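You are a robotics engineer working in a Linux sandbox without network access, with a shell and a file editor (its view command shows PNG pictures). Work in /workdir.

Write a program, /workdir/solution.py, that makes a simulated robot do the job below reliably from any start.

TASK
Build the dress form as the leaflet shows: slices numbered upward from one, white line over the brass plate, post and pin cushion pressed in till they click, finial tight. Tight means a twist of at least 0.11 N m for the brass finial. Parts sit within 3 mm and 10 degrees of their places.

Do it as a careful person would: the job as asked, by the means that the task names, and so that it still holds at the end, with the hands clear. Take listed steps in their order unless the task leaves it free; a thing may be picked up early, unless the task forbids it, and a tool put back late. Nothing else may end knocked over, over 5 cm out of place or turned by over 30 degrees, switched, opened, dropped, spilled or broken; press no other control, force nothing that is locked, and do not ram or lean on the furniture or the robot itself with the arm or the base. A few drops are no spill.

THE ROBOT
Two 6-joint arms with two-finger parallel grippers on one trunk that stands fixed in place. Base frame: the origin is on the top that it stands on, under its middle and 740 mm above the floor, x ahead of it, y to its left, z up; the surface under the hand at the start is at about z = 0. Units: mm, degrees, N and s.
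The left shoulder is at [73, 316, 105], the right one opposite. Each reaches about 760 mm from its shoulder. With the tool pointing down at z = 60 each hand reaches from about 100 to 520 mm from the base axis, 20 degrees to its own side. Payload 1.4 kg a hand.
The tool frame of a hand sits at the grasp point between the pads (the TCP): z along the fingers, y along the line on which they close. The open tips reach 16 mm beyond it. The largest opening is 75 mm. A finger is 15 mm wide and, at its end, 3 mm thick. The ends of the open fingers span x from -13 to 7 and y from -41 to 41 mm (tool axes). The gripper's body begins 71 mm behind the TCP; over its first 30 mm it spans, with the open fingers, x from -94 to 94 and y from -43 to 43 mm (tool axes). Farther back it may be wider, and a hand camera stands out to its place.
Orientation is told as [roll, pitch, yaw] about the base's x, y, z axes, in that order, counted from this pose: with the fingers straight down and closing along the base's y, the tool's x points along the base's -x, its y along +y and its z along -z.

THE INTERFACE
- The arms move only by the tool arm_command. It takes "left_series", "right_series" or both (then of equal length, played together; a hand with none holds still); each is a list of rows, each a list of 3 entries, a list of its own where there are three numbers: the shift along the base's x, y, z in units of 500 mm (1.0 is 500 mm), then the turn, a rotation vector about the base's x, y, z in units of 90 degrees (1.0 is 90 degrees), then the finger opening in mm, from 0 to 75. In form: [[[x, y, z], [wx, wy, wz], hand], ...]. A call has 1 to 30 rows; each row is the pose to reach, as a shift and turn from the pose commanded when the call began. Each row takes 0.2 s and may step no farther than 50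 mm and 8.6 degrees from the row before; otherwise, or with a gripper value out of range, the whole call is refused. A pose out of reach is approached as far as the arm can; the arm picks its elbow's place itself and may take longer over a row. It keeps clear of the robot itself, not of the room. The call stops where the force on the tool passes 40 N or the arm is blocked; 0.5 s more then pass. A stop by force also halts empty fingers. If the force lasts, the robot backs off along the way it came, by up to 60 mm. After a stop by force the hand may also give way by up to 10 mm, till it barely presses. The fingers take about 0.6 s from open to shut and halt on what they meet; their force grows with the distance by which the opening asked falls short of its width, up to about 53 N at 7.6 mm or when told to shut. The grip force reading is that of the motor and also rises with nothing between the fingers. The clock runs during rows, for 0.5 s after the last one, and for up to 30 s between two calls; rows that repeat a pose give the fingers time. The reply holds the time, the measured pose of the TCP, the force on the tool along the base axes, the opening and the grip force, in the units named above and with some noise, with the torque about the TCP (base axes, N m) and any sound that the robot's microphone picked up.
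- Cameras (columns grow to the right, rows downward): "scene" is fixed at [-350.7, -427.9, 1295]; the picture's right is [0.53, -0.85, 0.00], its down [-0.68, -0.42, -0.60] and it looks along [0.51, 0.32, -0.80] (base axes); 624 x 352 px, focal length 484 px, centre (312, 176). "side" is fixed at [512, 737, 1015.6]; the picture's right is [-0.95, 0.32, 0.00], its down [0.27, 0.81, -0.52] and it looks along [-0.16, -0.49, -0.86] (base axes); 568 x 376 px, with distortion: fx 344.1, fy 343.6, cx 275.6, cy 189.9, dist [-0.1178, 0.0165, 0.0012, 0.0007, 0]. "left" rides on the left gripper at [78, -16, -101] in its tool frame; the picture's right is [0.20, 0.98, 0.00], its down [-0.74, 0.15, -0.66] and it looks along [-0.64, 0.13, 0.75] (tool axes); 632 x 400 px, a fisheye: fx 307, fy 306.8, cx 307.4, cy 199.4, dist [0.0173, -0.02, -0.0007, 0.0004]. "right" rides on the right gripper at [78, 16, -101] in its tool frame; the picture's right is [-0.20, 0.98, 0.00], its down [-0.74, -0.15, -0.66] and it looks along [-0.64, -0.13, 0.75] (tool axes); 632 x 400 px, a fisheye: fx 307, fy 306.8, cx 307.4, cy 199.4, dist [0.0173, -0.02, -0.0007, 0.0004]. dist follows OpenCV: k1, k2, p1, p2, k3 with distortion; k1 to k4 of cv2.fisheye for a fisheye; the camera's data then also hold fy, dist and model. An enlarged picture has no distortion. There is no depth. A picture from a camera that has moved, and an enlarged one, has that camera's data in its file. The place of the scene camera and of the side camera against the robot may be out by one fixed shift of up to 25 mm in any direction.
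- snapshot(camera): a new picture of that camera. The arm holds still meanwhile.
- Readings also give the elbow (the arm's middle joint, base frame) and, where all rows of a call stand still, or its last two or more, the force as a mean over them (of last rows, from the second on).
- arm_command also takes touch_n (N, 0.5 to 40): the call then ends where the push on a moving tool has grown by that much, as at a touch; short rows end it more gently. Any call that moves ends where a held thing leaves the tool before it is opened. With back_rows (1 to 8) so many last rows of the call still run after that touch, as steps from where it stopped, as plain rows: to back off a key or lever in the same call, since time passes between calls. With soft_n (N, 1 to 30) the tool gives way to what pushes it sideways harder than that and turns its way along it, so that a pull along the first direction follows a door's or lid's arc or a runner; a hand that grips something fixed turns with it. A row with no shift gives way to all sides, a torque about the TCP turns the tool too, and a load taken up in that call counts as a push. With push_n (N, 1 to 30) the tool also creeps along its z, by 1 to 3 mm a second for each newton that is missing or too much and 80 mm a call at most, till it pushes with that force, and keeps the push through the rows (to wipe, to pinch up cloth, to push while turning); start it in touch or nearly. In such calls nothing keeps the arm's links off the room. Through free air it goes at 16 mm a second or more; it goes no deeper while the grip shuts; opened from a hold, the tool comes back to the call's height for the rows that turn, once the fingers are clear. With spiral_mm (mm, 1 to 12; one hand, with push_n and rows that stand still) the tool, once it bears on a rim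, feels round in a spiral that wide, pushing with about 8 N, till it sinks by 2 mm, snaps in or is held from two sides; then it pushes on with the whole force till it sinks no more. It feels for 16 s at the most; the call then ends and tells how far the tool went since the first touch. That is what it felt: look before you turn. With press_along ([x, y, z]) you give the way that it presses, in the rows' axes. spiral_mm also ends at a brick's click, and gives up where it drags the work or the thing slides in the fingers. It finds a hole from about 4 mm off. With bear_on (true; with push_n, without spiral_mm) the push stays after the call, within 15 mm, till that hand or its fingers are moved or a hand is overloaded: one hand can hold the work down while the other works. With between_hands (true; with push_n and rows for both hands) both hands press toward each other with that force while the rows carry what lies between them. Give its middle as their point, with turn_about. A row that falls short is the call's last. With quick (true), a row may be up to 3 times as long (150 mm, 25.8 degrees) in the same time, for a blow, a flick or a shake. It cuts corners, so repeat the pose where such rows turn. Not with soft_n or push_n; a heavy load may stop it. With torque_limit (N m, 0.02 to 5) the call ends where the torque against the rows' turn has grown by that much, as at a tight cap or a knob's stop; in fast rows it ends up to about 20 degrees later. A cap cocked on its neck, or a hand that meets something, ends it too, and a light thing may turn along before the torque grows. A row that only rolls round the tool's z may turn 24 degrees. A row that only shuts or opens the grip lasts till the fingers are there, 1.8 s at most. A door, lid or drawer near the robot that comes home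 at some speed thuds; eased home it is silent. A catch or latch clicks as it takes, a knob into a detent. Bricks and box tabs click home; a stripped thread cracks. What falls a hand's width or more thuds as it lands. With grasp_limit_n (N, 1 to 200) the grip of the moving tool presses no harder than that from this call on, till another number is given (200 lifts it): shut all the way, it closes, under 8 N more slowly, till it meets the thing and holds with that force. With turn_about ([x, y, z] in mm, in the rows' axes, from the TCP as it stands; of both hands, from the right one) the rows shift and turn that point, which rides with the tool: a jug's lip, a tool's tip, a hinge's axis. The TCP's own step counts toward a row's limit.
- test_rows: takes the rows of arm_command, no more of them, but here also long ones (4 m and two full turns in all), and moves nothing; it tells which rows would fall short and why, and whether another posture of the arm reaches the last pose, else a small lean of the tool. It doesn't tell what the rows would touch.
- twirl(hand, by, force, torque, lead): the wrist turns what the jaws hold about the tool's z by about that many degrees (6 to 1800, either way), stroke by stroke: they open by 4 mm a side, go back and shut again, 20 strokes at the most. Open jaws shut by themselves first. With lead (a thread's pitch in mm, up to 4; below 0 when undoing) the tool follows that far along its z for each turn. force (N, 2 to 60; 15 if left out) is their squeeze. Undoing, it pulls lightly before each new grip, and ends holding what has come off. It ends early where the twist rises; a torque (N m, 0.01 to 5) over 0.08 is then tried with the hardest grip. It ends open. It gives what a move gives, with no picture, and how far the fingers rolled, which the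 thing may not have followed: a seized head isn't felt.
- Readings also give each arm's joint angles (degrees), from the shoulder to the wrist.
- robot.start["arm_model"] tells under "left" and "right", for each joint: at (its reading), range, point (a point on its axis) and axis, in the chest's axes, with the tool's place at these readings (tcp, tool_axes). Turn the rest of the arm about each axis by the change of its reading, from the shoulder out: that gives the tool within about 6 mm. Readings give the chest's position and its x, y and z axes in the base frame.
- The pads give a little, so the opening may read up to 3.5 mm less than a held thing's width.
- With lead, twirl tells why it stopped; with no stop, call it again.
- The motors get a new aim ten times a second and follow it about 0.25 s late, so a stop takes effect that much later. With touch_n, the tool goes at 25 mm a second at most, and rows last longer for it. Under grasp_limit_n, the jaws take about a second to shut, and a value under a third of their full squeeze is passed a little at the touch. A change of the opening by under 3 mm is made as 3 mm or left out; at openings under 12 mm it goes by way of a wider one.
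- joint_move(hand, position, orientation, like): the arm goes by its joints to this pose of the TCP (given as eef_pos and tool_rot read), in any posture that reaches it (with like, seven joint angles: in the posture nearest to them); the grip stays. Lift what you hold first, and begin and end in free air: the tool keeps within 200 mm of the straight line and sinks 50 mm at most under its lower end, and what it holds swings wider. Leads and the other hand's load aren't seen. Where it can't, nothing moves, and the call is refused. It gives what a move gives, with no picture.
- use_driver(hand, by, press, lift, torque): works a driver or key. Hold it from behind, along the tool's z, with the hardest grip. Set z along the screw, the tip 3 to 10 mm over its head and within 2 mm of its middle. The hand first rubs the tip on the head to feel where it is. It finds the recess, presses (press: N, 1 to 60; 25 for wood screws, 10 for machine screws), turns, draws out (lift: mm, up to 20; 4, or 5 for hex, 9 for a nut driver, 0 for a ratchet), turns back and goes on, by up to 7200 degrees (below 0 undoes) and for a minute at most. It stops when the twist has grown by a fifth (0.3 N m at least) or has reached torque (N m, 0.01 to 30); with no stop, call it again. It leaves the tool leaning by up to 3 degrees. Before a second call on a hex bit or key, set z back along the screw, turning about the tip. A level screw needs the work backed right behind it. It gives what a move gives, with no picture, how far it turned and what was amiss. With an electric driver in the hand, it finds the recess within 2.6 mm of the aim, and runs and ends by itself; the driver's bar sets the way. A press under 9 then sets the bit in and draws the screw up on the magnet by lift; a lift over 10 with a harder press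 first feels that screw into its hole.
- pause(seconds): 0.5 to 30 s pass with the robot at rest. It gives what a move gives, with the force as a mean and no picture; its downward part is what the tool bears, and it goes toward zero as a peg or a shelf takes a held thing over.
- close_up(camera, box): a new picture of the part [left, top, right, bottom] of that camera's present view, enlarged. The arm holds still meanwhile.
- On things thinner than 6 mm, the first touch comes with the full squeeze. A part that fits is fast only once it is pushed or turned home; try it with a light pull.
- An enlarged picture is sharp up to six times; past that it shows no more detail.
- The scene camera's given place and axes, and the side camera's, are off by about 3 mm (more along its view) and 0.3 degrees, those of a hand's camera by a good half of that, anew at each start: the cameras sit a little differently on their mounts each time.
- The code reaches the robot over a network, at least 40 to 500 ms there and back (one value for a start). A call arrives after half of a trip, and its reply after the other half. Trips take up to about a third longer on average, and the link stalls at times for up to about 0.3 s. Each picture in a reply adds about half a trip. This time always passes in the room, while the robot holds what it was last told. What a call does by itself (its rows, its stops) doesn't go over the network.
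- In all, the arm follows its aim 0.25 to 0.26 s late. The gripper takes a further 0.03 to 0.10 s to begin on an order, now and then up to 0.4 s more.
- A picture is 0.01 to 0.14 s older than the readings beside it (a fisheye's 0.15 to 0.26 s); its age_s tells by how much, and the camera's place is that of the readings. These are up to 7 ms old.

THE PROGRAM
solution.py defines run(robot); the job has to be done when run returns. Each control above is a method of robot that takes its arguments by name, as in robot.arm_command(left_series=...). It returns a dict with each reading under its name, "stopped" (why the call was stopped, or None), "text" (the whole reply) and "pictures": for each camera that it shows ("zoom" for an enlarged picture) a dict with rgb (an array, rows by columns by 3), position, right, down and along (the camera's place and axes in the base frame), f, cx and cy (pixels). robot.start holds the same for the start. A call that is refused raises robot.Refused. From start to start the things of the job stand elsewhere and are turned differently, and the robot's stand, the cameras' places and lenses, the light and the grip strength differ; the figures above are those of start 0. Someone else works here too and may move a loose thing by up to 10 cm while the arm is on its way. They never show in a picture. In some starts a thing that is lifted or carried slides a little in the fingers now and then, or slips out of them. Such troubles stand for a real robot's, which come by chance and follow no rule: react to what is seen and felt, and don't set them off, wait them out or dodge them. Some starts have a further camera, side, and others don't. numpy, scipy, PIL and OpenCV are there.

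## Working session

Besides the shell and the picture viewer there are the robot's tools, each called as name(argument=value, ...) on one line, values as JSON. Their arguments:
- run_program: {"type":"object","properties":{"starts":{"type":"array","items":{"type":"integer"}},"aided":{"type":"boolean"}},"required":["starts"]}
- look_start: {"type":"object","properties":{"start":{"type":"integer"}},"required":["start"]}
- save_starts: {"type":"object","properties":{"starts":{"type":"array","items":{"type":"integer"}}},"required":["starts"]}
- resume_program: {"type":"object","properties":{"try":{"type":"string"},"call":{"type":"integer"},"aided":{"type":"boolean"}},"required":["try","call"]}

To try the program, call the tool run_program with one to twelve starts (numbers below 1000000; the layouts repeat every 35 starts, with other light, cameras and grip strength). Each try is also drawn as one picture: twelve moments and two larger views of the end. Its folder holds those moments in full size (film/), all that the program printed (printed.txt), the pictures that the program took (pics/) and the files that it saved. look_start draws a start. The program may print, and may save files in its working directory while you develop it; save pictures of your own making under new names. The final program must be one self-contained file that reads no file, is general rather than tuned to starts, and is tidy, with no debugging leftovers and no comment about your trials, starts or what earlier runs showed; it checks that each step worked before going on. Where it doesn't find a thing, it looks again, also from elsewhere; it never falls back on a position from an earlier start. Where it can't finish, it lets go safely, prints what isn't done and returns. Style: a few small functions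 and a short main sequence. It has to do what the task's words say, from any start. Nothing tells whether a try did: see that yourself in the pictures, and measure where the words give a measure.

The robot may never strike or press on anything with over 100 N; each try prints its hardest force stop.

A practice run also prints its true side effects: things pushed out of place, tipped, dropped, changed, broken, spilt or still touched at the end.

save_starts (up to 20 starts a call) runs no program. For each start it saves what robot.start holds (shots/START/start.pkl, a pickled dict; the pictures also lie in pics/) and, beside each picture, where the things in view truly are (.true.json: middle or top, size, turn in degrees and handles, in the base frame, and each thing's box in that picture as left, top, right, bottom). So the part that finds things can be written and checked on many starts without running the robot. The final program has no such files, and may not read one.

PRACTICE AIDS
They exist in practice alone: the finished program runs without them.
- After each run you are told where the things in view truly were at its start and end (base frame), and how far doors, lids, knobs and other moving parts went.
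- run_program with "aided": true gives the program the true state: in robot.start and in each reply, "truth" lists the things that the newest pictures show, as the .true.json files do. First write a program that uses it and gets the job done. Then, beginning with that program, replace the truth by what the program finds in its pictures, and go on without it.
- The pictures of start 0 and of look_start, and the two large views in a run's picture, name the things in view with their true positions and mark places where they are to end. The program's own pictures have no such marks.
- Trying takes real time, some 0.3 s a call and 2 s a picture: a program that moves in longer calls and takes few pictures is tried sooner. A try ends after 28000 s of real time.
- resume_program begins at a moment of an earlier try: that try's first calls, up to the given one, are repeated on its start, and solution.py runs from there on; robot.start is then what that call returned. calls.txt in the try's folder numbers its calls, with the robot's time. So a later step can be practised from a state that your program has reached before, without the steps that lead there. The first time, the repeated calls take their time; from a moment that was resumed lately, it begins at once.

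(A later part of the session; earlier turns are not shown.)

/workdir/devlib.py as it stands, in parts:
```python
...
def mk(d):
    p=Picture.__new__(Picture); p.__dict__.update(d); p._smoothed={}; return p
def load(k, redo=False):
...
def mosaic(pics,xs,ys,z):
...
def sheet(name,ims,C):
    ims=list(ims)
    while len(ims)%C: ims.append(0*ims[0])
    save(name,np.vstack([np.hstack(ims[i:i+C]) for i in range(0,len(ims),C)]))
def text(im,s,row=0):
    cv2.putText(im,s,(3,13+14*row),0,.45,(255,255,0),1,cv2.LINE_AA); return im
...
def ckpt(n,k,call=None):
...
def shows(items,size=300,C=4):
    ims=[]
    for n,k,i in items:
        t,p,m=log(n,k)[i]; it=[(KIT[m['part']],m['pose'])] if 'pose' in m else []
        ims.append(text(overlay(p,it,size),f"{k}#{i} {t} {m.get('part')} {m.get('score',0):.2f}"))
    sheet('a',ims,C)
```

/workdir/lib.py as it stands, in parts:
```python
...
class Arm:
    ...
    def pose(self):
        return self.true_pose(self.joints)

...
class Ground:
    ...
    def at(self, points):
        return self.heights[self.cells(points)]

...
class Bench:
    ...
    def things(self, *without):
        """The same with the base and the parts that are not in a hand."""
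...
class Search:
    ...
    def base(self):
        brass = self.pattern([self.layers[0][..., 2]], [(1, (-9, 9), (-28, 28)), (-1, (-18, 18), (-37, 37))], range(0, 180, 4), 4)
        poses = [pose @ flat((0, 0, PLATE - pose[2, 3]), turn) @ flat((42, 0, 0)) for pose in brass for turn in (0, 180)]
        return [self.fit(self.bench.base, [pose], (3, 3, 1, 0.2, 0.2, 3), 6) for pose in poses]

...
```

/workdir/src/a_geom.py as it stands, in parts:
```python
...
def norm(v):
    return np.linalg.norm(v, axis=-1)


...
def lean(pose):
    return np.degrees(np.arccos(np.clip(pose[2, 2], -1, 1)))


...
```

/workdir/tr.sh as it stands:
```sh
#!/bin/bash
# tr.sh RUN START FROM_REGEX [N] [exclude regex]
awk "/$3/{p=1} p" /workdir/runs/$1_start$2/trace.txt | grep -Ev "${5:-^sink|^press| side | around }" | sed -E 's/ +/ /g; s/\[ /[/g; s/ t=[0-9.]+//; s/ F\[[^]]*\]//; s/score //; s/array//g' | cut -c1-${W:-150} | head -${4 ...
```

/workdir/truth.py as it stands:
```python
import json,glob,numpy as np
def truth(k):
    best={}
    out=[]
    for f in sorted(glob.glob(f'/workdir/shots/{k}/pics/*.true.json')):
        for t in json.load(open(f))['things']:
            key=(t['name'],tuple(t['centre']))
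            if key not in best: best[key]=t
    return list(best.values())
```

run_program(starts=[7,16,18,9,1,3,6,10,11,17])

```text
start 7: the program ran to its end; ended at 1329 s after 562 calls; force stops 1, the hardest at 56 N; side effects: none; picture: runs/035_start7/film.png
truly, at the start (base frame, mm): brass collar middle [538.0, 668.0, 5.0], turned 155.0 degrees; turned stem middle [650.0, 98.0, 15.0], turned -31.0 degrees; blue body slice middle [193.0, 227.0, 12.0], turned 162.0 degrees; pink body slice middle [462.0, 492.0, 7.0], turned -179.0 degrees; yellow body slice middle [432.0, 269.0, 15.0], turned 102.0 degrees; green body slice middle [367.0, 696.0, 15.0], turned 0.0 degrees; blue body slice middle [244.0, 918.0, 7.0], turned 60.0 degrees; pink body slice middle [359.0, 266.0, 15.0], turned -84.0 degrees; yellow body slice middle [145.0, 415.0, 7.0], turned -136.0 degrees; green body slice middle [367.0, 795.0, 15.0], turned 180.0 degrees; blue body slice middle [367.0, 180.0, 15.0], turned 0.0 degrees; pink body slice middle [127.0, 586.0, 7.0], turned 49.0 degrees; yellow body slice middle [262.0, 90.0, 15.0], turned 180.0 degrees; green body slice middle [285.0, 612.0, 15.0], turned -67.0 degrees; linen neck middle [489.0, 374.0, 9.0], turned -136.0 degrees; neck ring middle [451.0, 864.0, 4.0], turned 94.0 degrees
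truly, at the end (base frame, mm): brass collar middle [538.0, 668.0, 5.0], turned 155.0 degrees; turned stem middle [650.0, 98.0, 15.0], turned -31.0 degrees; blue body slice middle [193.0, 227.0, 12.0], turned 162.0 degrees; pink body slice middle [159.0, -16.0, 7.0], turned 91.0 degrees; yellow body slice middle [432.0, 269.0, 15.0], turned 102.0 degrees; green body slice middle [367.0, 696.0, 15.0], turned 0.0 degrees; blue body slice middle [244.0, 918.0, 7.0], turned 60.0 degrees; pink body slice middle [359.0, 266.0, 15.0], turned -84.0 degrees; yellow body slice middle [145.0, 415.0, 7.0], turned -136.0 degrees; green body slice middle [392.0, 809.0, 15.0], turned -165.0 degrees; blue body slice middle [367.0, 180.0, 15.0], turned 0.0 degrees; pink body slice middle [127.0, 586.0, 7.0], turned 49.0 degrees; yellow body slice middle [262.0, 90.0, 15.0], turned 180.0 degrees; green body slice middle [285.0, 612.0, 15.0], turned -67.0 degrees; linen neck middle [489.0, 374.0, 9.0], turned -136.0 degrees; neck ring middle [451.0, 864.0, 4.0], turned 94.0 degrees
Trying again: no free way for the left arm
Trying again: the pin cushion cannot be held steady over its place
Trying again: the pin cushion sits badly in the fingers
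Trying again: the pin cushion is not where it was
Trying again: no free way for the left arm
Trying again: the pin cushion is not where it was
Giving up, as the pin cushion is nowhere to be seen. Not mounted: pin cushion, post, collar, stem, slice 1, slice 2, slice 3, slice 4, slice 5, slice 6, slice 7, slice 8, slice 9, slice 10, slice 11, slice 12, neck, neck ring, finial

start 16: the program ran to its end; ended at 339 s after 110 calls; force stops 0; side effects: none; picture: runs/035_start16/film.png
truly, at the start (base frame, mm): brass collar middle [189.0, 510.0, 5.0], turned 22.0 degrees; turned stem middle [463.0, 149.0, 23.0], turned 113.0 degrees; blue body slice middle [148.0, 419.0, 7.0], turned 123.0 degrees; pink body slice middle [451.0, 372.0, 7.0], turned -178.0 degrees; yellow body slice middle [454.0, 489.0, 7.0], turned 167.0 degrees; green body slice middle [367.0, 696.0, 15.0], turned 0.0 degrees; blue body slice middle [37.0, 725.0, 7.0], turned 15.0 degrees; pink body slice middle [393.0, 19.0, 11.0], turned 115.0 degrees; yellow body slice middle [252.0, 191.0, 15.0], turned -85.0 degrees; green body slice middle [367.0, 795.0, 15.0], turned 180.0 degrees; blue body slice middle [367.0, 180.0, 15.0], turned 0.0 degrees; pink body slice middle [222.0, 686.0, 15.0], turned -18.0 degrees; yellow body slice middle [262.0, 90.0, 15.0], turned -180.0 degrees; green body slice middle [367.0, 610.0, 15.0], turned -165.0 degrees; linen neck middle [627.0, 137.0, 9.0], turned 121.0 degrees; neck ring middle [325.0, 897.0, 4.0], turned -165.0 degrees
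truly, at the end (base frame, mm): brass collar middle [189.0, 510.0, 5.0], turned 22.0 degrees; turned stem middle [463.0, 149.0, 23.0], turned 113.0 degrees; blue body slice middle [148.0, 419.0, 7.0], turned 123.0 degrees; pink body slice middle [451.0, 372.0, 7.0], turned -178.0 degrees; yellow body slice middle [395.0, 278.0, 15.0], turned -170.0 degrees; green body slice middle [367.0, 696.0, 15.0], turned 0.0 degrees; blue body slice middle [37.0, 725.0, 7.0], turned 15.0 degrees; pink body slice middle [393.0, 19.0, 11.0], turned 115.0 degrees; yellow body slice middle [252.0, 191.0, 15.0], turned -85.0 degrees; green body slice middle [367.0, 795.0, 15.0], turned 180.0 degrees; blue body slice middle [367.0, 181.0, 15.0], turned 0.0 degrees; pink body slice middle [222.0, 686.0, 15.0], turned -18.0 degrees; yellow body slice middle [262.0, 90.0, 15.0], turned 180.0 degrees; green body slice middle [367.0, 610.0, 15.0], turned -165.0 degrees; linen neck middle [627.0, 137.0, 9.0], turned 121.0 degrees; neck ring middle [325.0, 897.0, 4.0], turned -165.0 degrees
Trying again: no way to grasp the neck
Trying again: no way to grasp the neck
Trying again: no way to grasp the neck
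Trying again: no way to grasp the neck
Trying again: no way to grasp the neck
Trying again: no way to grasp the neck
Trying again: no way to grasp the neck
Giving up, as it went wrong 7 times. Not mounted: pin cushion, post, collar, stem, slice 1, slice 2, slice 3, slice 4, slice 5, slice 6, slice 7, slice 8, slice 9, slice 10, slice 11, slice 12, neck, neck ring, finial

start 18: the program ran to its end; ended at 2472 s after 1324 calls; force stops 0; side effects: none; picture: runs/035_start18/film.png
truly, at the start (base frame, mm): brass collar middle [490.0, 543.0, 13.0], turned -109.0 degrees; turned stem middle [354.0, -91.0, 15.0], turned -17.0 degrees; blue body slice middle [214.0, 152.0, 15.0], turned -37.0 degrees; pink body slice middle [159.0, 373.0, 7.0], turned 172.0 degrees; yellow body slice middle [457.0, 293.0, 7.0], turned 129.0 degrees; green body slice middle [367.0, 596.0, 15.0], turned 0.0 degrees; blue body slice middle [262.0, 689.0, 15.0], turned 0.0 degrees; pink body slice middle [116.0, -57.0, 7.0], turned -2.0 degrees; yellow body slice middle [446.0, -58.0, 15.0], turned 175.0 degrees; green body slice middle [367.0, 695.0, 15.0], turned 180.0 degrees; blue body slice middle [367.0, 80.0, 15.0], turned 0.0 degrees; pink body slice middle [255.0, 606.0, 15.0], turned -78.0 degrees; yellow body slice middle [262.0, -10.0, 15.0], turned -180.0 degrees; green body slice middle [386.0, 497.0, 15.0], turned 70.0 degrees; linen neck middle [384.0, 143.0, 17.0], turned -166.0 degrees; neck ring middle [530.0, 801.0, 4.0], turned 177.0 degrees
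truly, at the end (base frame, mm): brass collar middle [344.0, 317.0, 36.0], turned 163.0 degrees; turned stem middle [344.0, 317.0, 56.0], turned 48.0 degrees; blue body slice middle [344.0, 316.0, 77.0], turned -164.0 degrees; pink body slice middle [344.0, 316.0, 90.0], turned -161.0 degrees; yellow body slice middle [344.0, 316.0, 103.0], turned -165.0 degrees; green body slice middle [344.0, 317.0, 116.0], turned -165.0 degrees; blue body slice middle [344.0, 318.0, 129.0], turned -163.0 degrees; pink body slice middle [343.0, 319.0, 142.0], turned -164.0 degrees; yellow body slice middle [343.0, 320.0, 155.0], turned -164.0 degrees; green body slice middle [342.0, 322.0, 168.0], turned -164.0 degrees; blue body slice middle [342.0, 322.0, 180.0], turned -164.0 degrees; pink body slice middle [343.0, 321.0, 193.0], turned -164.0 degrees; yellow body slice middle [344.0, 318.0, 206.0], turned -164.0 degrees; green body slice middle [344.0, 317.0, 219.0], turned -164.0 degrees; linen neck middle [344.0, 318.0, 235.0], turned -133.0 degrees; neck ring middle [344.0, 318.0, 248.0], turned 86.0 degrees
Trying again: the fingers missed the collar
Trying again: the fingers missed the collar
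Trying again: the slice 3 sits badly in the fingers
Trying again: the slice 3 is not where it was
Trying again: the fingers missed the neck ring
Trying again: the fingers missed the neck ring
The dress form is built.

start 9: the program did not end by itself; ended at 241 s after 88 calls; force stops 0; side effects: none; picture: runs/035_start9/film.png
truly, at the start (base frame, mm): brass collar middle [496.0, 231.0, 13.0], turned 174.0 degrees; turned stem middle [463.0, -145.0, 15.0], turned 36.0 degrees; blue body slice middle [262.0, -413.0, 15.0], turned 0.0 degrees; pink body slice middle [157.0, 41.0, 7.0], turned -167.0 degrees; yellow body slice middle [462.0, -421.0, 15.0], turned 60.0 degrees; green body slice middle [367.0, 96.0, 15.0], turned 0.0 degrees; blue body slice middle [191.0, -106.0, 7.0], turned 138.0 degrees; pink body slice middle [367.0, -548.0, 15.0], turned 131.0 degrees; yellow body slice middle [318.0, -336.0, 15.0], turned -148.0 degrees; green body slice middle [367.0, 195.0, 15.0], turned 180.0 degrees; blue body slice middle [367.0, -420.0, 15.0], turned 0.0 degrees; pink body slice middle [640.0, 151.0, 7.0], turned -153.0 degrees; yellow body slice middle [262.0, -510.0, 15.0], turned -180.0 degrees; green body slice middle [367.0, 20.0, 15.0], turned -21.0 degrees; linen neck middle [564.0, -515.0, 9.0], turned -59.0 degrees; neck ring middle [241.0, 231.0, 12.0], turned -147.0 degrees
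truly, at the end (base frame, mm): brass collar middle [496.0, 231.0, 13.0], turned 174.0 degrees; turned stem middle [463.0, -145.0, 15.0], turned 36.0 degrees; blue body slice middle [262.0, -413.0, 15.0], turned 0.0 degrees; pink body slice middle [157.0, 41.0, 7.0], turned -167.0 degrees; yellow body slice middle [462.0, -421.0, 15.0], turned 60.0 degrees; green body slice middle [367.0, 96.0, 15.0], turned 0.0 degrees; blue body slice middle [191.0, -106.0, 7.0], turned 138.0 degrees; pink body slice middle [367.0, -548.0, 15.0], turned 131.0 degrees; yellow body slice middle [318.0, -336.0, 15.0], turned -148.0 degrees; green body slice middle [367.0, 195.0, 15.0], turned 180.0 degrees; blue body slice middle [367.0, -420.0, 15.0], turned 0.0 degrees; yellow body slice middle [262.0, -510.0, 15.0], turned -180.0 degrees; green body slice middle [367.0, 20.0, 15.0], turned -21.0 degrees; linen neck middle [564.0, -515.0, 9.0], turned -59.0 degrees; neck ring middle [241.0, 231.0, 12.0], turned -147.0 degrees; square post middle [495.0, 94.0, 25.0], turned -167.0 degrees

start 1: the program ran to its end; ended at 3140 s after 1531 calls; force stops 0; side effects: none; picture: runs/035_start1/film.png
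truly, at the start (base frame, mm): brass collar middle [476.0, 345.0, 10.0], turned 70.0 degrees; turned stem middle [533.0, -15.0, 15.0], turned -40.0 degrees; blue body slice middle [233.0, 2.0, 15.0], turned -175.0 degrees; pink body slice middle [223.0, 385.0, 15.0], turned -120.0 degrees; yellow body slice middle [415.0, 95.0, 15.0], turned -46.0 degrees; green body slice middle [367.0, 496.0, 15.0], turned 0.0 degrees; blue body slice middle [262.0, 590.0, 15.0], turned 0.0 degrees; pink body slice middle [398.0, -126.0, 15.0], turned -19.0 degrees; yellow body slice middle [213.0, 116.0, 15.0], turned -103.0 degrees; green body slice middle [367.0, 595.0, 15.0], turned -180.0 degrees; blue body slice middle [367.0, -20.0, 15.0], turned 0.0 degrees; pink body slice middle [166.0, 271.0, 7.0], turned -81.0 degrees; yellow body slice middle [262.0, -110.0, 15.0], turned -180.0 degrees; green body slice middle [454.0, 208.0, 7.0], turned 89.0 degrees; linen neck middle [345.0, -198.0, 9.0], turned 24.0 degrees; neck ring middle [389.0, 682.0, 4.0], turned -134.0 degrees
truly, at the end (base frame, mm): brass collar middle [345.0, 253.0, 36.0], turned 125.0 degrees; turned stem middle [344.0, 253.0, 56.0], turned -42.0 degrees; blue body slice middle [346.0, 255.0, 77.0], turned -36.0 degrees; pink body slice middle [346.0, 255.0, 90.0], turned -35.0 degrees; yellow body slice middle [346.0, 255.0, 103.0], turned -37.0 degrees; green body slice middle [345.0, 254.0, 116.0], turned -36.0 degrees; blue body slice middle [344.0, 253.0, 129.0], turned -36.0 degrees; pink body slice middle [344.0, 252.0, 142.0], turned -36.0 degrees; yellow body slice middle [343.0, 251.0, 155.0], turned -37.0 degrees; green body slice middle [341.0, 249.0, 168.0], turned -36.0 degrees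; blue body slice middle [342.0, 249.0, 180.0], turned -36.0 degrees; pink body slice middle [342.0, 250.0, 193.0], turned -36.0 degrees; yellow body slice middle [344.0, 253.0, 206.0], turned -36.0 degrees; green body slice middle [345.0, 254.0, 219.0], turned -36.0 degrees; linen neck middle [344.0, 253.0, 235.0], turned 90.0 degrees; neck ring middle [345.0, 253.0, 248.0], turned -83.0 degrees
Trying again: the fingers missed the slice 5
Trying again: the slice 5 is not where it was
Trying again: the neck does not go into its place
Trying again: the neck does not go into its place
Trying again: the neck is not where it was
The dress form is built.

start 3: the program ran to its end; ended at 2407 s after 1295 calls; force stops 0; side effects: none; picture: runs/035_start3/film.png
truly, at the start (base frame, mm): brass collar middle [461.0, 92.0, 5.0], turned -53.0 degrees; turned stem middle [584.0, -167.0, 15.0], turned 161.0 degrees; blue body slice middle [261.0, -83.0, 15.0], turned 16.0 degrees; pink body slice middle [181.0, 290.0, 11.0], turned 14.0 degrees; yellow body slice middle [373.0, -44.0, 15.0], turned 171.0 degrees; green body slice middle [367.0, 396.0, 15.0], turned 0.0 degrees; blue body slice middle [262.0, 490.0, 15.0], turned 0.0 degrees; pink body slice middle [372.0, -242.0, 15.0], turned 46.0 degrees; yellow body slice middle [477.0, -59.0, 15.0], turned -72.0 degrees; green body slice middle [367.0, 495.0, 15.0], turned -180.0 degrees; blue body slice middle [367.0, -120.0, 15.0], turned 0.0 degrees; pink body slice middle [262.0, 398.0, 15.0], turned -180.0 degrees; yellow body slice middle [262.0, -210.0, 15.0], turned -180.0 degrees; green body slice middle [407.0, 315.0, 15.0], turned -173.0 degrees; linen neck middle [167.0,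 -78.0, 9.0], turned 89.0 degrees; neck ring middle [439.0, 246.0, 11.0], turned -68.0 degrees
truly, at the end (base frame, mm): brass collar middle [337.0, 142.0, 36.0], turned 17.0 degrees; turned stem middle [336.0, 143.0, 56.0], turned -53.0 degrees; blue body slice middle [338.0, 144.0, 77.0], turned -47.0 degrees; pink body slice middle [338.0, 144.0, 90.0], turned -48.0 degrees; yellow body slice middle [338.0, 144.0, 103.0], turned -49.0 degrees; green body slice middle [337.0, 144.0, 116.0], turned -48.0 degrees; blue body slice middle [336.0, 142.0, 129.0], turned -47.0 degrees; pink body slice middle [335.0, 142.0, 142.0], turned -48.0 degrees; yellow body slice middle [334.0, 141.0, 155.0], turned -49.0 degrees; green body slice middle [332.0, 139.0, 168.0], turned -49.0 degrees; blue body slice middle [333.0, 140.0, 180.0], turned -49.0 degrees; pink body slice middle [333.0, 140.0, 193.0], turned -48.0 degrees; yellow body slice middle [336.0, 143.0, 206.0], turned -48.0 degrees; green body slice middle [337.0, 143.0, 219.0], turned -48.0 degrees; linen neck middle [336.0, 143.0, 235.0], turned 151.0 degrees; neck ring middle [336.0, 142.0, 248.0], turned -25.0 degrees
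Trying again: the post and the base are not seen as they should be
Trying again: the slice 10 slipped out of the fingers
Trying again: the slice 10 slipped out of the fingers
The dress form is built.

start 6: the program ran to its end; ended at 2153 s after 1286 calls; force stops 0; side effects: none; picture: runs/035_start6/film.png
truly, at the start (base frame, mm): brass collar middle [555.0, 416.0, 5.0], turned -168.0 degrees; turned stem middle [452.0, 186.0, 15.0], turned -37.0 degrees; blue body slice middle [262.0, -113.0, 15.0], turned 0.0 degrees; pink body slice middle [251.0, 317.0, 15.0], turned 6.0 degrees; yellow body slice middle [383.0, -9.0, 15.0], turned 27.0 degrees; green body slice middle [367.0, 396.0, 15.0], turned 0.0 degrees; blue body slice middle [262.0, 489.0, 15.0], turned 0.0 degrees; pink body slice middle [458.0, -287.0, 7.0], turned -168.0 degrees; yellow body slice middle [191.0, 25.0, 11.0], turned -12.0 degrees; green body slice middle [367.0, 495.0, 15.0], turned 180.0 degrees; blue body slice middle [367.0, -120.0, 15.0], turned 0.0 degrees; pink body slice middle [262.0, 398.0, 15.0], turned 180.0 degrees; yellow body slice middle [262.0, -210.0, 15.0], turned 180.0 degrees; green body slice middle [389.0, 607.0, 7.0], turned 167.0 degrees; linen neck middle [564.0, -158.0, 9.0], turned 16.0 degrees; neck ring middle [424.0, 311.0, 12.0], turned -167.0 degrees
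truly, at the end (base frame, mm): brass collar middle [335.0, 144.0, 36.0], turned 145.0 degrees; turned stem middle [335.0, 144.0, 56.0], turned -43.0 degrees; blue body slice middle [336.0, 146.0, 77.0], turned -49.0 degrees; pink body slice middle [336.0, 146.0, 90.0], turned -49.0 degrees; yellow body slice middle [336.0, 146.0, 103.0], turned -48.0 degrees; green body slice middle [336.0, 145.0, 116.0], turned -47.0 degrees; blue body slice middle [334.0, 144.0, 129.0], turned -49.0 degrees; pink body slice middle [334.0, 143.0, 142.0], turned -48.0 degrees; yellow body slice middle [333.0, 143.0, 155.0], turned -48.0 degrees; green body slice middle [331.0, 141.0, 168.0], turned -48.0 degrees; blue body slice middle [332.0, 142.0, 180.0], turned -48.0 degrees; pink body slice middle [332.0, 142.0, 193.0], turned -48.0 degrees; yellow body slice middle [335.0, 144.0, 206.0], turned -48.0 degrees; green body slice middle [335.0, 145.0, 219.0], turned -48.0 degrees; linen neck middle [335.0, 145.0, 235.0], turned 162.0 degrees; neck ring middle [335.0, 144.0, 248.0], turned -104.0 degrees
Trying again: the post and the base are not seen as they should be
Trying again: the fingers missed the neck
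The dress form is built.

start 10: the program ran to its end; ended at 564 s after 128 calls; force stops 0; side effects: none; picture: runs/035_start10/film.png
truly, at the start (base frame, mm): brass collar middle [446.0, 346.0, 13.0], turned -86.0 degrees; turned stem middle [556.0, -140.0, 15.0], turned -4.0 degrees; blue body slice middle [215.0, -110.0, 15.0], turned 35.0 degrees; pink body slice middle [165.0, 68.0, 7.0], turned 83.0 degrees; yellow body slice middle [339.0, -15.0, 15.0], turned -87.0 degrees; green body slice middle [367.0, 396.0, 15.0], turned 0.0 degrees; blue body slice middle [262.0, 489.0, 15.0], turned 0.0 degrees; pink body slice middle [624.0, -190.0, 7.0], turned -104.0 degrees; yellow body slice middle [463.0, -35.0, 15.0], turned 110.0 degrees; green body slice middle [367.0, 495.0, 15.0], turned 180.0 degrees; blue body slice middle [367.0, -120.0, 15.0], turned 0.0 degrees; pink body slice middle [186.0, 392.0, 11.0], turned 25.0 degrees; yellow body slice middle [262.0, -210.0, 15.0], turned -180.0 degrees; green body slice middle [387.0, 263.0, 15.0], turned -5.0 degrees; linen neck middle [286.0, -308.0, 9.0], turned 15.0 degrees; neck ring middle [375.0, 580.0, 4.0], turned -82.0 degrees
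truly, at the end (base frame, mm): brass collar middle [446.0, 346.0, 13.0], turned -86.0 degrees; turned stem middle [556.0, -140.0, 15.0], turned -4.0 degrees; blue body slice middle [215.0, -110.0, 15.0], turned 35.0 degrees; pink body slice middle [165.0, 68.0, 7.0], turned 83.0 degrees; yellow body slice middle [339.0, -15.0, 15.0], turned -87.0 degrees; green body slice middle [367.0, 396.0, 15.0], turned 0.0 degrees; blue body slice middle [262.0, 489.0, 15.0], turned 0.0 degrees; pink body slice middle [624.0, -190.0, 7.0], turned -104.0 degrees; yellow body slice middle [463.0, -35.0, 15.0], turned 110.0 degrees; green body slice middle [367.0, 495.0, 15.0], turned 180.0 degrees; blue body slice middle [367.0, -120.0, 15.0], turned 0.0 degrees; pink body slice middle [186.0, 392.0, 11.0], turned 25.0 degrees; yellow body slice middle [262.0, -210.0, 15.0], turned -180.0 degrees; green body slice middle [387.0, 263.0, 15.0], turned -5.0 degrees; linen neck middle [286.0, -308.0, 9.0], turned 15.0 degrees; neck ring middle [375.0, 580.0, 4.0], turned -82.0 degrees
Trying again: no way to grasp the neck
Trying again: no way to grasp the neck
Trying again: no way to grasp the neck
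Trying again: no way to grasp the neck
Trying again: no way to grasp the neck
Trying again: no way to grasp the neck
Trying again: no way to grasp the neck
Giving up, as it went wrong 7 times. Not mounted: pin cushion, post, collar, stem, slice 1, slice 2, slice 3, slice 4, slice 5, slice 6, slice 7, slice 8, slice 9, slice 10, slice 11, slice 12, neck, neck ring, finial

start 11: the program ran to its end; ended at 584 s after 180 calls; force stops 0; side effects: none; picture: runs/035_start11/film.png
truly, at the start (base frame, mm): brass collar middle [466.0, 712.0, 13.0], turned 5.0 degrees; turned stem middle [440.0, 211.0, 23.0], turned -169.0 degrees; blue body slice middle [501.0, -80.0, 12.0], turned 124.0 degrees; pink body slice middle [137.0, 510.0, 7.0], turned -160.0 degrees; yellow body slice middle [261.0, 174.0, 15.0], turned 107.0 degrees; green body slice middle [367.0, 596.0, 15.0], turned 0.0 degrees; blue body slice middle [170.0, 799.0, 7.0], turned -95.0 degrees; pink body slice middle [245.0, 64.0, 15.0], turned -24.0 degrees; yellow body slice middle [160.0, 248.0, 7.0], turned -84.0 degrees; green body slice middle [367.0, 695.0, 15.0], turned 180.0 degrees; blue body slice middle [367.0, 80.0, 15.0], turned 0.0 degrees; pink body slice middle [209.0, 384.0, 7.0], turned -80.0 degrees; yellow body slice middle [262.0, -10.0, 15.0], turned -180.0 degrees; green body slice middle [99.0, 628.0, 7.0], turned -52.0 degrees; linen neck middle [309.0, -75.0, 9.0], turned -100.0 degrees; neck ring middle [435.0, 297.0, 4.0], turned 139.0 degrees
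truly, at the end (base frame, mm): brass collar middle [466.0, 712.0, 13.0], turned 5.0 degrees; turned stem middle [440.0, 211.0, 23.0], turned -169.0 degrees; blue body slice middle [501.0, -80.0, 12.0], turned 124.0 degrees; pink body slice middle [137.0, 510.0, 7.0], turned -160.0 degrees; yellow body slice middle [261.0, 174.0, 15.0], turned 107.0 degrees; green body slice middle [367.0, 596.0, 15.0], turned 0.0 degrees; blue body slice middle [170.0, 799.0, 7.0], turned -95.0 degrees; pink body slice middle [245.0, 64.0, 15.0], turned -24.0 degrees; yellow body slice middle [160.0, 248.0, 7.0], turned -84.0 degrees; green body slice middle [367.0, 695.0, 15.0], turned -180.0 degrees; blue body slice middle [367.0, 80.0, 15.0], turned 0.0 degrees; pink body slice middle [254.0, 577.0, 15.0], turned -90.0 degrees; yellow body slice middle [262.0, -10.0, 15.0], turned -180.0 degrees; green body slice middle [99.0, 628.0, 7.0], turned -52.0 degrees; linen neck middle [309.0, -75.0, 9.0], turned -100.0 degrees; neck ring middle [435.0, 297.0, 4.0], turned 139.0 degrees
Trying again: the boards are not seen
Trying again: no way to grasp the finial
Trying again: no way to grasp the finial
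Trying again: no way to grasp the finial
Trying again: no way to grasp the finial
Trying again: no way to grasp the finial
Trying again: no way to grasp the finial
Trying again: no way to grasp the finial
Giving up, as it went wrong 7 times. Not mounted: pin cushion, post, collar, stem, slice 1, slice 2, slice 3, slice 4, slice 5, slice 6, slice 7, slice 8, slice 9, slice 10, slice 11, slice 12, neck, neck ring, finial

start 17: the program ran to its end; ended at 2105 s after 1308 calls; force stops 0; side effects: none; picture: runs/035_start17/film.png
truly, at the start (base frame, mm): brass collar middle [473.0, 484.0, 5.0], turned 128.0 degrees; turned stem middle [377.0, 12.0, 15.0], turned -28.0 degrees; blue body slice middle [244.0, 204.0, 15.0], turned -5.0 degrees; pink body slice middle [110.0, 670.0, 7.0], turned 113.0 degrees; yellow body slice middle [151.0, 405.0, 7.0], turned -159.0 degrees; green body slice middle [367.0, 696.0, 15.0], turned 0.0 degrees; blue body slice middle [139.0, 821.0, 7.0], turned -140.0 degrees; yellow body slice middle [342.0, 270.0, 15.0], turned 82.0 degrees; green body slice middle [367.0, 795.0, 15.0], turned 180.0 degrees; blue body slice middle [367.0, 180.0, 15.0], turned 0.0 degrees; pink body slice middle [262.0, 698.0, 15.0], turned 180.0 degrees; yellow body slice middle [262.0, 90.0, 15.0], turned -180.0 degrees; green body slice middle [313.0, 606.0, 15.0], turned 159.0 degrees; linen neck middle [466.0, 264.0, 17.0], turned -15.0 degrees; neck ring middle [121.0, 583.0, 4.0], turned 60.0 degrees; square post middle [495.0, 694.0, 25.0], turned 161.0 degrees
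truly, at the end (base frame, mm): brass collar middle [342.0, 424.0, 36.0], turned 174.0 degrees; turned stem middle [343.0, 424.0, 56.0], turned 77.0 degrees; blue body slice middle [344.0, 422.0, 77.0], turned -149.0 degrees; pink body slice middle [344.0, 422.0, 90.0], turned -149.0 degrees; yellow body slice middle [344.0, 422.0, 103.0], turned -149.0 degrees; green body slice middle [343.0, 423.0, 116.0], turned -148.0 degrees; blue body slice middle [342.0, 424.0, 129.0], turned -146.0 degrees; pink body slice middle [342.0, 426.0, 142.0], turned -148.0 degrees; yellow body slice middle [342.0, 426.0, 155.0], turned -148.0 degrees; green body slice middle [340.0, 428.0, 168.0], turned -149.0 degrees; blue body slice middle [340.0, 428.0, 180.0], turned -148.0 degrees; pink body slice middle [341.0, 427.0, 193.0], turned -148.0 degrees; yellow body slice middle [343.0, 424.0, 206.0], turned -148.0 degrees; green body slice middle [343.0, 423.0, 219.0], turned -148.0 degrees; linen neck middle [343.0, 424.0, 235.0], turned -17.0 degrees; neck ring middle [343.0, 424.0, 248.0], turned -55.0 degrees
Trying again: the pin cushion cannot be held steady over its place
The dress form is built.
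```

```bash
cd /workdir; ls runs/035_start9; cat runs/035_start9/printed.txt | tail -3; tail -3 runs/035_start9/calls.txt; tail -4 runs/035_start9/trace.txt | cut -c1-200; dmesg 2>/dev/null | tail -3; cat /sys/fs/cgroup/memory.events 2>/dev/null; cat /sys/fs/cgroup/memory.peak 2>/dev/null; free -m | head -2
```

```text
calls.txt
ckpt_70_208.2.pkz
ckpt_74_215.3.pkz
ckpt_75_219.8.pkz
ckpt_88_241.2.pkz
film
film.png
log.pkl
pics
printed.txt
solution.py
survey2.pkl
trace.txt
86 239.8 s arm_command
87 239.9 s close_up
88 241.2 s pause
#1 base base score 0.75 at [ 322.3 -157.3    9.6] lean 0 moved [-0.2  2.1  0.9] [0.  0.1 0.3]
#2 base base score 0.76 at [ 326.4 -168.2    9.9] lean 0 moved [-0.1 -2.6  0.3] [ 0.  -0.  -0.2]
== checkpoint call 88 t=241.2 cpu=103 before after turn_base ()
== mount {'part': 'pin cushion', 'cpu': 103}
               total        used        free      shared  buff/cache   available
Mem:            3984         334        3390          13         489        3650
```

```bash
cd /workdir && cat > t_why.py <<'EOF'
from devlib import *
import sys
lib.trace=lambda *a,**k:None
ims=[]
for a in sys.argv[2:]:
    k,name=a.split(':'); b=ckpt(int(sys.argv[1]),int(k)); part=next(p for p in b.parts if p.name==name)
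    start,ps=pickle.load(open(glob.glob(f'runs/{int(sys.argv[1]):03d}_start{k}/survey2.pkl')[0],'rb')); pics=[mk(d) for d in ps]
    c=part.middle; print(k,name,c.round(),round(lean(part.pose)),[round(norm((c-a.foot)[:2])) for a in b.arms],b.base.pose[:3,3].round())
    xs=c[0]+np.arange(200,-200,-1.); ys=c[1]+np.arange(200,-200,-1.)
    im=mosaic(pics,xs,ys,10).astype(np.uint8)
    P=np.stack(np.meshgrid(xs,ys,indexing='ij'),-1); h=b.things().at(P); f=b.floor.at(P)
    im[cv2.morphologyEx((h>0).astype(np.uint8),cv2.MORPH_GRADIENT,np.ones((2,2)))>0]=(255,0,0)
    im[cv2.morphologyEx((f>0).astype(np.uint8),cv2.MORPH_GRADIENT,np.ones((2,2)))>0]=(0,255,0)
    ims.append(text(np.ascontiguousarray(im),a))
sheet('a',ims,3)
EOF
export OMP_NUM_THREADS=1 OPENBLAS_NUM_THREADS=1; python3 t_why.py 35 16:neck 10:neck 11:finial
```

```text
16 neck [527. 516.  15.] 90 [515, 940] [319. 439.   9.]
10 neck [523.  -1.  21.] 89 [552, 551] [317. 143.   9.]
11 finial [269. 352.  13.] 90 [215, 685] [318. 340.   9.]
```

View /workdir/v/a.png

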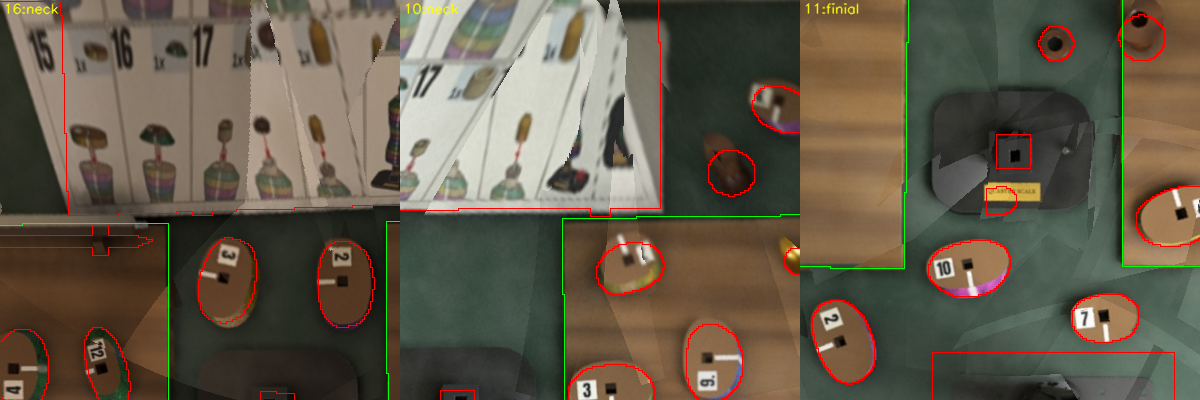

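```bash
cd /workdir && for k in 16 10 11 7; do grep -E "^stock|^boards|^found" runs/035_start$k/trace.txt | head -4 | sed -E "s/np.float(32|64)//g; s/array//g; s/ +/ /g; s/\[ /[/g; s/'slice [0-9]+': \(\(?([0-9.]+)\)?, \([^)]*\), [0-9]+\),?/\1/g; s/[()']//g; s/\.,/,/g" | cut -c1-520; done; cat mockdev.py; sed -n 1,200p mock2.py | head -70
```

```text
boards [0.59, 0.47, 0.15, 0.13] {}
stock 332.6876379750705 {base: 0.6, [319, 439, 10.], 0, post: 0.6, [488, 697, 25.], 90, 0.95 0.92 0.91 0.91 0.9 0.89 0.89 0.84 0.79 0.74 0.71 0.47 pin cushion: 0.7, [477, 876, 15.], 2, stem: 0.59, [458, 149, 23.], 1, finial: 0.58, [462, 94, 23.], 1, collar: 0.53, [182, 510, 4.], 2, neck ring: 0.49, [316, 898, 4.], 1, neck: 0.38, [527, 516, 14.], 90}
boards [0.56, 0.41, 0.16, 0.15] {}
stock 151.23859483593466 {base: 0.56, [316, 143, 9.], 0, post: 0.6, [481, 411, 26.], 90, 0.89 0.86 0.85 0.81 0.79 0.77 0.72 0.72 0.7 0.59 0.53 pin cushion: 0.61, [55, 503, 14.], 2, collar: 0.56, [433, 350, 13.], 3, neck ring: 0.49, [359, 584, 3.], 1, finial: 0.36, [463, -199, 23.], 1}
found [549. -133. 0.] {stem: 0.53, [551, -132, 14.]}
found [361. -111. 0.] {slice 9: 0.76, [360, -110, 14.]}
boards [0.62, 0.26, 0.13, 0.09] {}
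boards [0.68, 0.34, 0.13, 0.09] {}
stock 280.5426622941998 {base: 0.52, [318, 340, 8.], 0, post: 0.52, [484, 592, 24.], 90, 0.89 0.89 0.88 0.88 0.86 0.86 0.84 0.8 0.79 0.78 0.76 0.6 stem: 0.56, [432, 212, 22.], 0, collar: 0.54, [455, 710, 12.], 1, pin cushion: 0.52, [555, 684, 14.], 1, neck: 0.48, [299, -73, 16.], 1, neck ring: 0.47, [426, 297, 3.], 1, finial: 0.46, [269, 352, 13.], 90}
boards [0.56, 0.49, 0.21, 0.14] {}
stock 314.36737982741215 {base: 0.58, [340, 436, 9.], 0, post: 0.58, [512, 689, 24.], 90, 1.02 1.01 1.0 0.92 0.89 0.88 0.88 0.86 0.86 0.79 0.78 0.53 finial: 0.74, [477, 89, 23.], 2, pin cushion: 0.73, [459, 780, 22.], 2, stem: 0.65, [661, 89, 15.], 2, neck: 0.6, [502, 368, 9.], 1, collar: 0.54, [555, 662, 4.], 1, neck ring: 0.5, [464, 850, 11.], 1}
found [452. 784. 0.] {pin cushion: 0.56, [440, 787, 23.]}
found [441. 787. 0.] {}
from mockall import *
k=int(sys.argv[1]); os.makedirs('/tmp/mock',exist_ok=True); os.chdir('/tmp/mock'); os.system('rm -f *')
r=Mock(pickle.load(open(f'/workdir/shots/{k}/start.pkl','rb')))
g={'__name__':'lib'}; exec(compile(open('/workdir/solution.py').read(),'/workdir/solution.py','exec'),g); fake(g,r)
ex=g['examine_post']; g['examine_post']=lambda b:None; g['merit']=lambda *a:1.0; g['survey']=survey=lambda bench:world(k,g,bench); g['STOP']=sys.argv[2]
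g['run'](r); os.system('tail -n 4 trace.txt | cut -c1-200; cat crash.txt 2>/dev/null')
"""mock run from a checkpoint: python3 mock2.py runs/027_start0/ckpt_1241.pkl"""
import sys, os
from mock import *
f=os.path.abspath(sys.argv[1]); os.makedirs('/tmp/mock',exist_ok=True); os.chdir('/tmp/mock')
if os.path.exists('log.pkl'): os.remove('log.pkl')
st=pickle.load(open(f,'rb')); start=pickle.load(open('/workdir/shots/0/start.pkl','rb'))
r=Mock(start)
for n,d in zip(('left','right'),st['arms']):
    T=links(d['aim'][1],r.arms[n].foot)[-1]; r.pose[n]=T; r.put(n,T,d['gap'][1] or 22); r.r[n+'_eef_pos']=st['key'][3*(n=='right'):][:3]
r.r['t']=st['t']; r.start={**start,**r.r}
g={'__name__':'lib'}; exec(compile(open('/workdir/solution.py').read(),'solution.py','exec'),g); fake(g,r)
g['checkpoint']=lambda *a:None
(g.get('_run') or g['run'])(r); print('calls',r.calls)
```

```bash
cd /workdir && W=135 ./tr.sh 035 7 "mount .'part.: .pin" 70 "^sink|^press| around | side " | sed -E 's/ at \[[^]]*\]//; s/pin cushion/C/; s/ left \[[^]]*\] gap [0-9.]+//' | grep -v "^found.*{}"
```

```text
== mount {'part': 'C', 'cpu': 103}
fetch part=C cost=[3.9 0. ] tilt=50.0
#7 look C 0.66 lean 1 moved [0.8 2.4 1.3] [-0.8 0.7 0. ]
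at off=[-0.5 -0.6 0.4]
gripped want=36.6
#8 held C 0.50 lean 0 moved [0.9 0.2 -0.5] [-0.4 0.5 -0. ]
#9 held C 0.63 lean 7 moved [1.8 1.1 0.8] [2.6 -5.6 -0.1]
#10 held C 0.63 lean 0 moved [-0.2 0. -0.2] [-0.1 0.4 -0. ]
#13 align C 0.64 lean 1 moved [-0. 0.1 0. ] [0.2 0.1 -0. ] | base [341.9 432.9 9. ] 0.82
error error=[0.9 1.4 0.8] turn=[0.2 0.5 -0. ]
#14 held C 0.56 lean 0 moved [-0.2 0. 0.1] [0.1 -0.1 -0. ]
#17 align C 0.58 lean 0 moved [-0.1 -0.1 0. ] [-0. -0. -0.] | base [341.6 433.4 9.1] 0.88
error error=[-0. -0.4 0.2] turn=[-0.1 -0. 0.1]
!! short 155 ["left hand out of reach, approached as far as the arm can: row 1 (row 1: the arm would meet the robot's body; short by 6.
!! short 156 ["left hand out of reach, approached as far as the arm can: row 1 (row 1: the arm would meet the robot's body; short by 8.
STUCK 
!! short 157 ["left hand out of reach, approached as far as the arm can: row 1 (row 1: the arm would meet the robot's body; short by 6.
#18 held C 0.60 lean 1 moved [-0.6 -0.2 0.1] [-0.1 0.3 -0. ]
!! short 159 ["left hand out of reach, approached as far as the arm can: row 1 (row 1: the arm would meet the robot's body; short by 15
!! short 160 ["left hand out of reach, approached as far as the arm can: row 1 (row 1: the arm would meet the robot's body; short by 11
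!! short 162 ["left hand out of reach, approached as far as the arm can: row 1 (row 1: the arm would meet the robot's body; short by 16
!! short 163 ["left hand out of reach, approached as far as the arm can: row 1 (row 1: the arm would meet the robot's body; short by 12
FAILED no free way for the left arm {}
#19 held C 0.55 lean 8 moved [0.4 -0.1 -0.4] [-0.1 -1.4 0.1]
put off=[-0.5 0.9 -0.6]
#20 look C 0.66 lean 4 moved [-1. 2.3 -1.1] [-0.2 1.5 0. ]
#21 base base 0.81 lean 0 moved [-4.3 -2.1 0.2] [0. -0. -2.2]
fetch part=C cost=[3.9 0.1] tilt=40.0
#22 look C 0.73 lean 4 moved [-0.1 0.1 -0.8] [0.2 0.8 0. ]
at off=[0.9 -0.1 0. ]
gripped want=36.6
#23 held C 0.50 lean 3 moved [0.4 -0.1 1.1] [0. -0. 0.1]
#24 held C 0.64 lean 5 moved [4.8 2.6 0.1] [1.9 -3.4 -0.1]
#25 held C 0.59 lean 1 moved [0.4 0.1 -0.8] [-0.4 1.3 -0. ]
#28 align C 0.59 lean 1 moved [0.4 0.1 -0.1] [0.1 0.1 -0. ] | base [336. 432.2 8.9] 0.87
error error=[1.5 1.3 -1.4] turn=[-0.5 1.3 -0. ]
#29 held C 0.59 lean 2 moved [0.2 0. 1.1] [1. -2.3 0. ]
#32 align C 0.61 lean 3 moved [0.2 0. 0.1] [0.3 -0.5 -0. ] | base [335.9 432.1 9.2] 0.91
error error=[-0.9 -1. -0.3] turn=[1.4 -2.1 -0.1]
#33 held C 0.57 lean 2 moved [-0.1 0.1 -1.1] [-0.9 2.1 0. ]
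#36 align C 0.64 lean 3 moved [0.6 -0. -0.4] [-0.4 0.5 -0. ] | base [336.6 431.5 8.9] 0.95
error error=[-0.4 1.1 -1.2] turn=[-1.7 2.4 0.1]
#37 held C 0.64 lean 2 moved [-0.1 0. 0.9] [1. -1.7 0. ]
#40 align C 0.68 lean 2 moved [0.1 0.1 0.1] [0.3 -0.4 0. ] | base [336.4 431.4 8.9] 0.96
error error=[0.1 0.4 0.5] turn=[1.3 -1.6 0.3]
#41 held C 0.69 lean 3 moved [2.1 0.3 -2.1] [-2. 1.8 -0.1]
#44 align C 0.67 lean 2 moved [0.3 0.1 -0.1] [0. -0.2 -0. ] | base [336.5 431.3 8.7] 0.95
error error=[2.6 1.2 -1.6] turn=[-2.1 1.2 0.1]
#45 held C 0.62 lean 2 moved [-0.2 -0.2 1.3] [0.6 -2. -0.1]
#48 align C 0.68 lean 4 moved [-0.7 -0. 0.9] [0.4 -1.5 0.1] | base [335.9 432. 9. ] 0.92
error error=[-0.2 -1.1 2.6] turn=[1.8 -3.4 -0.1]
FAILED the C cannot be held steady over its place {}
#49 held C 0.65 lean 3 moved [0.4 -1. -1.4] [-3.6 3.9 -0.6]
put off=[-2.5 0.5 -1. ]
#50 look C 0.58 lean 8 moved [-7. 0.3 -0.3] [-0.2 0.5 -0. ]
#51 base base 0.81 lean 0 moved [1.5 -0.6 0.2] [0. -0. -0.]
fetch part=C cost=[4.2 0.1] tilt=45.0
#52 look C 0.50 lean 7 moved [-1. -1.3 0.2] [-1. 0.3 -0. ]
at off=[-1.3 1.3 -1. ]
gripped want=36.6
#53 held C 0.56 lean 5 moved [0.2 0.2 -0.5] [-0.4 1.6 0. ]
#54 held C 0.56 lean 1 moved [0.2 0.1 -0.5] [-0. 0.5 0. ]
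#55 held C 0.53 lean 0 moved [-0.1 -0.1 0.2] [-0. -0.1 0. ]
#58 align C 0.54 lean 0 moved [-0.1 -0.1 0. ] [-0. -0.1 0. ] | base [335.6 431.6 9.3] 0.87
error error=[1.8 -0.3 -0.3] turn=[0.2 -0. -0.3]
#59 held C 0.61 lean 6 moved [-0.3 -0.3 -0.2] [-3.2 5.2 0.1]
#62 align C 0.49 lean 6 moved [-0.3 -0.1 -0. ] [0.1 0.2 -0. ] | base [337.5 432.2 8.5] 0.60
error error=[-2.3 -0.7 0.7] turn=[-2.6 5.5 0.1]
#63 held C 0.63 lean 1 moved [1.6 0.6 0.2] [0.2 -1.4 -0.1]
#66 align C 0.57 lean 0 moved [-1. -0.5 -0.1] [-0.1 0.8 0. ] | base [338.5 434.1 8.6] 0.53
```

```bash
cd /workdir && W=150 ./tr.sh 035 7 "#66 align" 400 "^sink|^press| around | side |align|^error" | sed -E 's/pin cushion/C/; s/ gap [0-9.]+//' | grep -v "^found.*{}" | head -40 | cut -c1-140; python3 -c "
from devlib import *
shows([(35,7,i) for i in (7,8,9,24,50,59)]+[(35,17,i) for i in (10,14)],300,4)"
```

```text
#67 held C 0.62 at [293.3 403.9 26.6] lean 1 moved [0.6 0.3 -0. ] [0. -0.4 -0. ]
#71 held C 0.58 at [290.7 401.2 25.3] lean 1 moved [0.3 0.3 0.2] [0.1 -0.7 -0.1]
!! short 310 ["left hand out of reach, approached as far as the arm can: row 1 (row 1: the arm would meet the robot's body; short by 5.0 mm 
!! call 311 [] stopped in row 2 (left hand): the force on the tool passed its limit at 56 N (the readings are from after the stop); the comm
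STUCK left [299.1 402.5 19.9] 
#75 held C 0.57 at [294.6 394.4 41.8] lean 24 moved [-4.7 -1.3 12.2] [-7.7 23.2 -0.4]
FAILED the C sits badly in the fingers {}
#76 held C 0.75 at [415.9 771.9 73.4] lean 28 moved [-6.4 -1.6 0.9] [1.4 0.1 -0.8]
put left [453. 785.6 26.1] off=[-4. 0.9 -1.9]
#77 look C -0.05 at [440.8 788.4 16.6] lean 28 moved [-4.4 5.6 -0.1] [-0.4 0.3 0. ]
FAILED the C is not where it was {}
#78 base base 0.81 at [338.9 431.4 9.2] lean 0 moved [1.5 -0.8 0.3] [0. -0. -0.1]
found [452. 784. 0.] {'C': (0.56, ([440., 787., 23.]))}
fetch left [315.3 707.5 169.1] part=C cost=[6.3 0.1] tilt=50.0
#83 look C 0.58 at [442. 787.2 9.6] lean 3 moved [1.6 -0.3 1. ] [0.6 -0.1 -0. ]
at left [437.8 785.4 26.1] off=[-0.4 -0.3 0.4]
gripped left [437.5 786.5 26.8] want=36.6
#84 held C 0.50 at [411.8 779.7 56.7] lean 2 moved [-0.3 0. 0.8] [0.1 0.3 -0. ]
#85 held C 0.62 at [295.8 402. 47. ] lean 3 moved [-0.7 -0.2 -0.6] [0.8 -1.6 0. ]
#86 held C 0.53 at [292. 400.5 26.6] lean 0 moved [-0.3 -0.2 0.3] [0. -0.1 0. ]
#90 held C 0.53 at [291.2 401.4 25.1] lean 0 moved [0.1 0.1 -0.2] [0.2 0. -0. ]
!! short 377 ["left hand out of reach, approached as far as the arm can: row 1 (row 1: the arm would meet the robot's body; short by 6.0 mm 
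!! short 378 ["left hand out of reach, approached as far as the arm can: row 1 (row 1: the arm would meet the robot's body; short by 9.0 mm 
STUCK left [289.4 398.3 21.6] 
!! short 379 ["left hand out of reach, approached as far as the arm can: row 1 (row 1: the arm would meet the robot's body; short by 5.0 mm 
#94 held C 0.60 at [291.9 399.1 4.3] lean 2 moved [0.5 0.3 -0.1] [1.2 -1.9 0. ]
!! short 381 ["left hand out of reach, approached as far as the arm can: row 1 (row 1: the arm would meet the robot's body; short by 14.0 mm
!! short 382 ["left hand out of reach, approached as far as the arm can: row 1 (row 1: the arm would meet the robot's body; short by 10.0 mm
!! short 384 ["left hand out of reach, approached as far as the arm can: row 1 (row 1: the arm would meet the robot's body; short by 15.0 mm
!! short 385 ["left hand out of reach, approached as far as the arm can: row 1 (row 1: the arm would meet the robot's body; short by 11.0 mm
FAILED no free way for the left arm {}
#95 held C 0.56 at [369.3 761.9 23.5] lean 2 moved [4.1 1.9 -0.7] [2.8 -7.8 -0.3]
put left [430. 784.6 41.5] off=[-3.7 1.3 -15.4]
#96 look C 0.18 at [439.2 788.2 9.2] lean 3 moved [-2.8 1. -0.5] [-0.4 0.2 -0. ]
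FAILED the C is not where it was {}
#97 base base 0.81 at [333.1 431.3 9.4] lean 0 moved [-4.7 -1.3 0.6] [0. -0. -3.3]
end left [202. 338.7 189.5] calls=562
```

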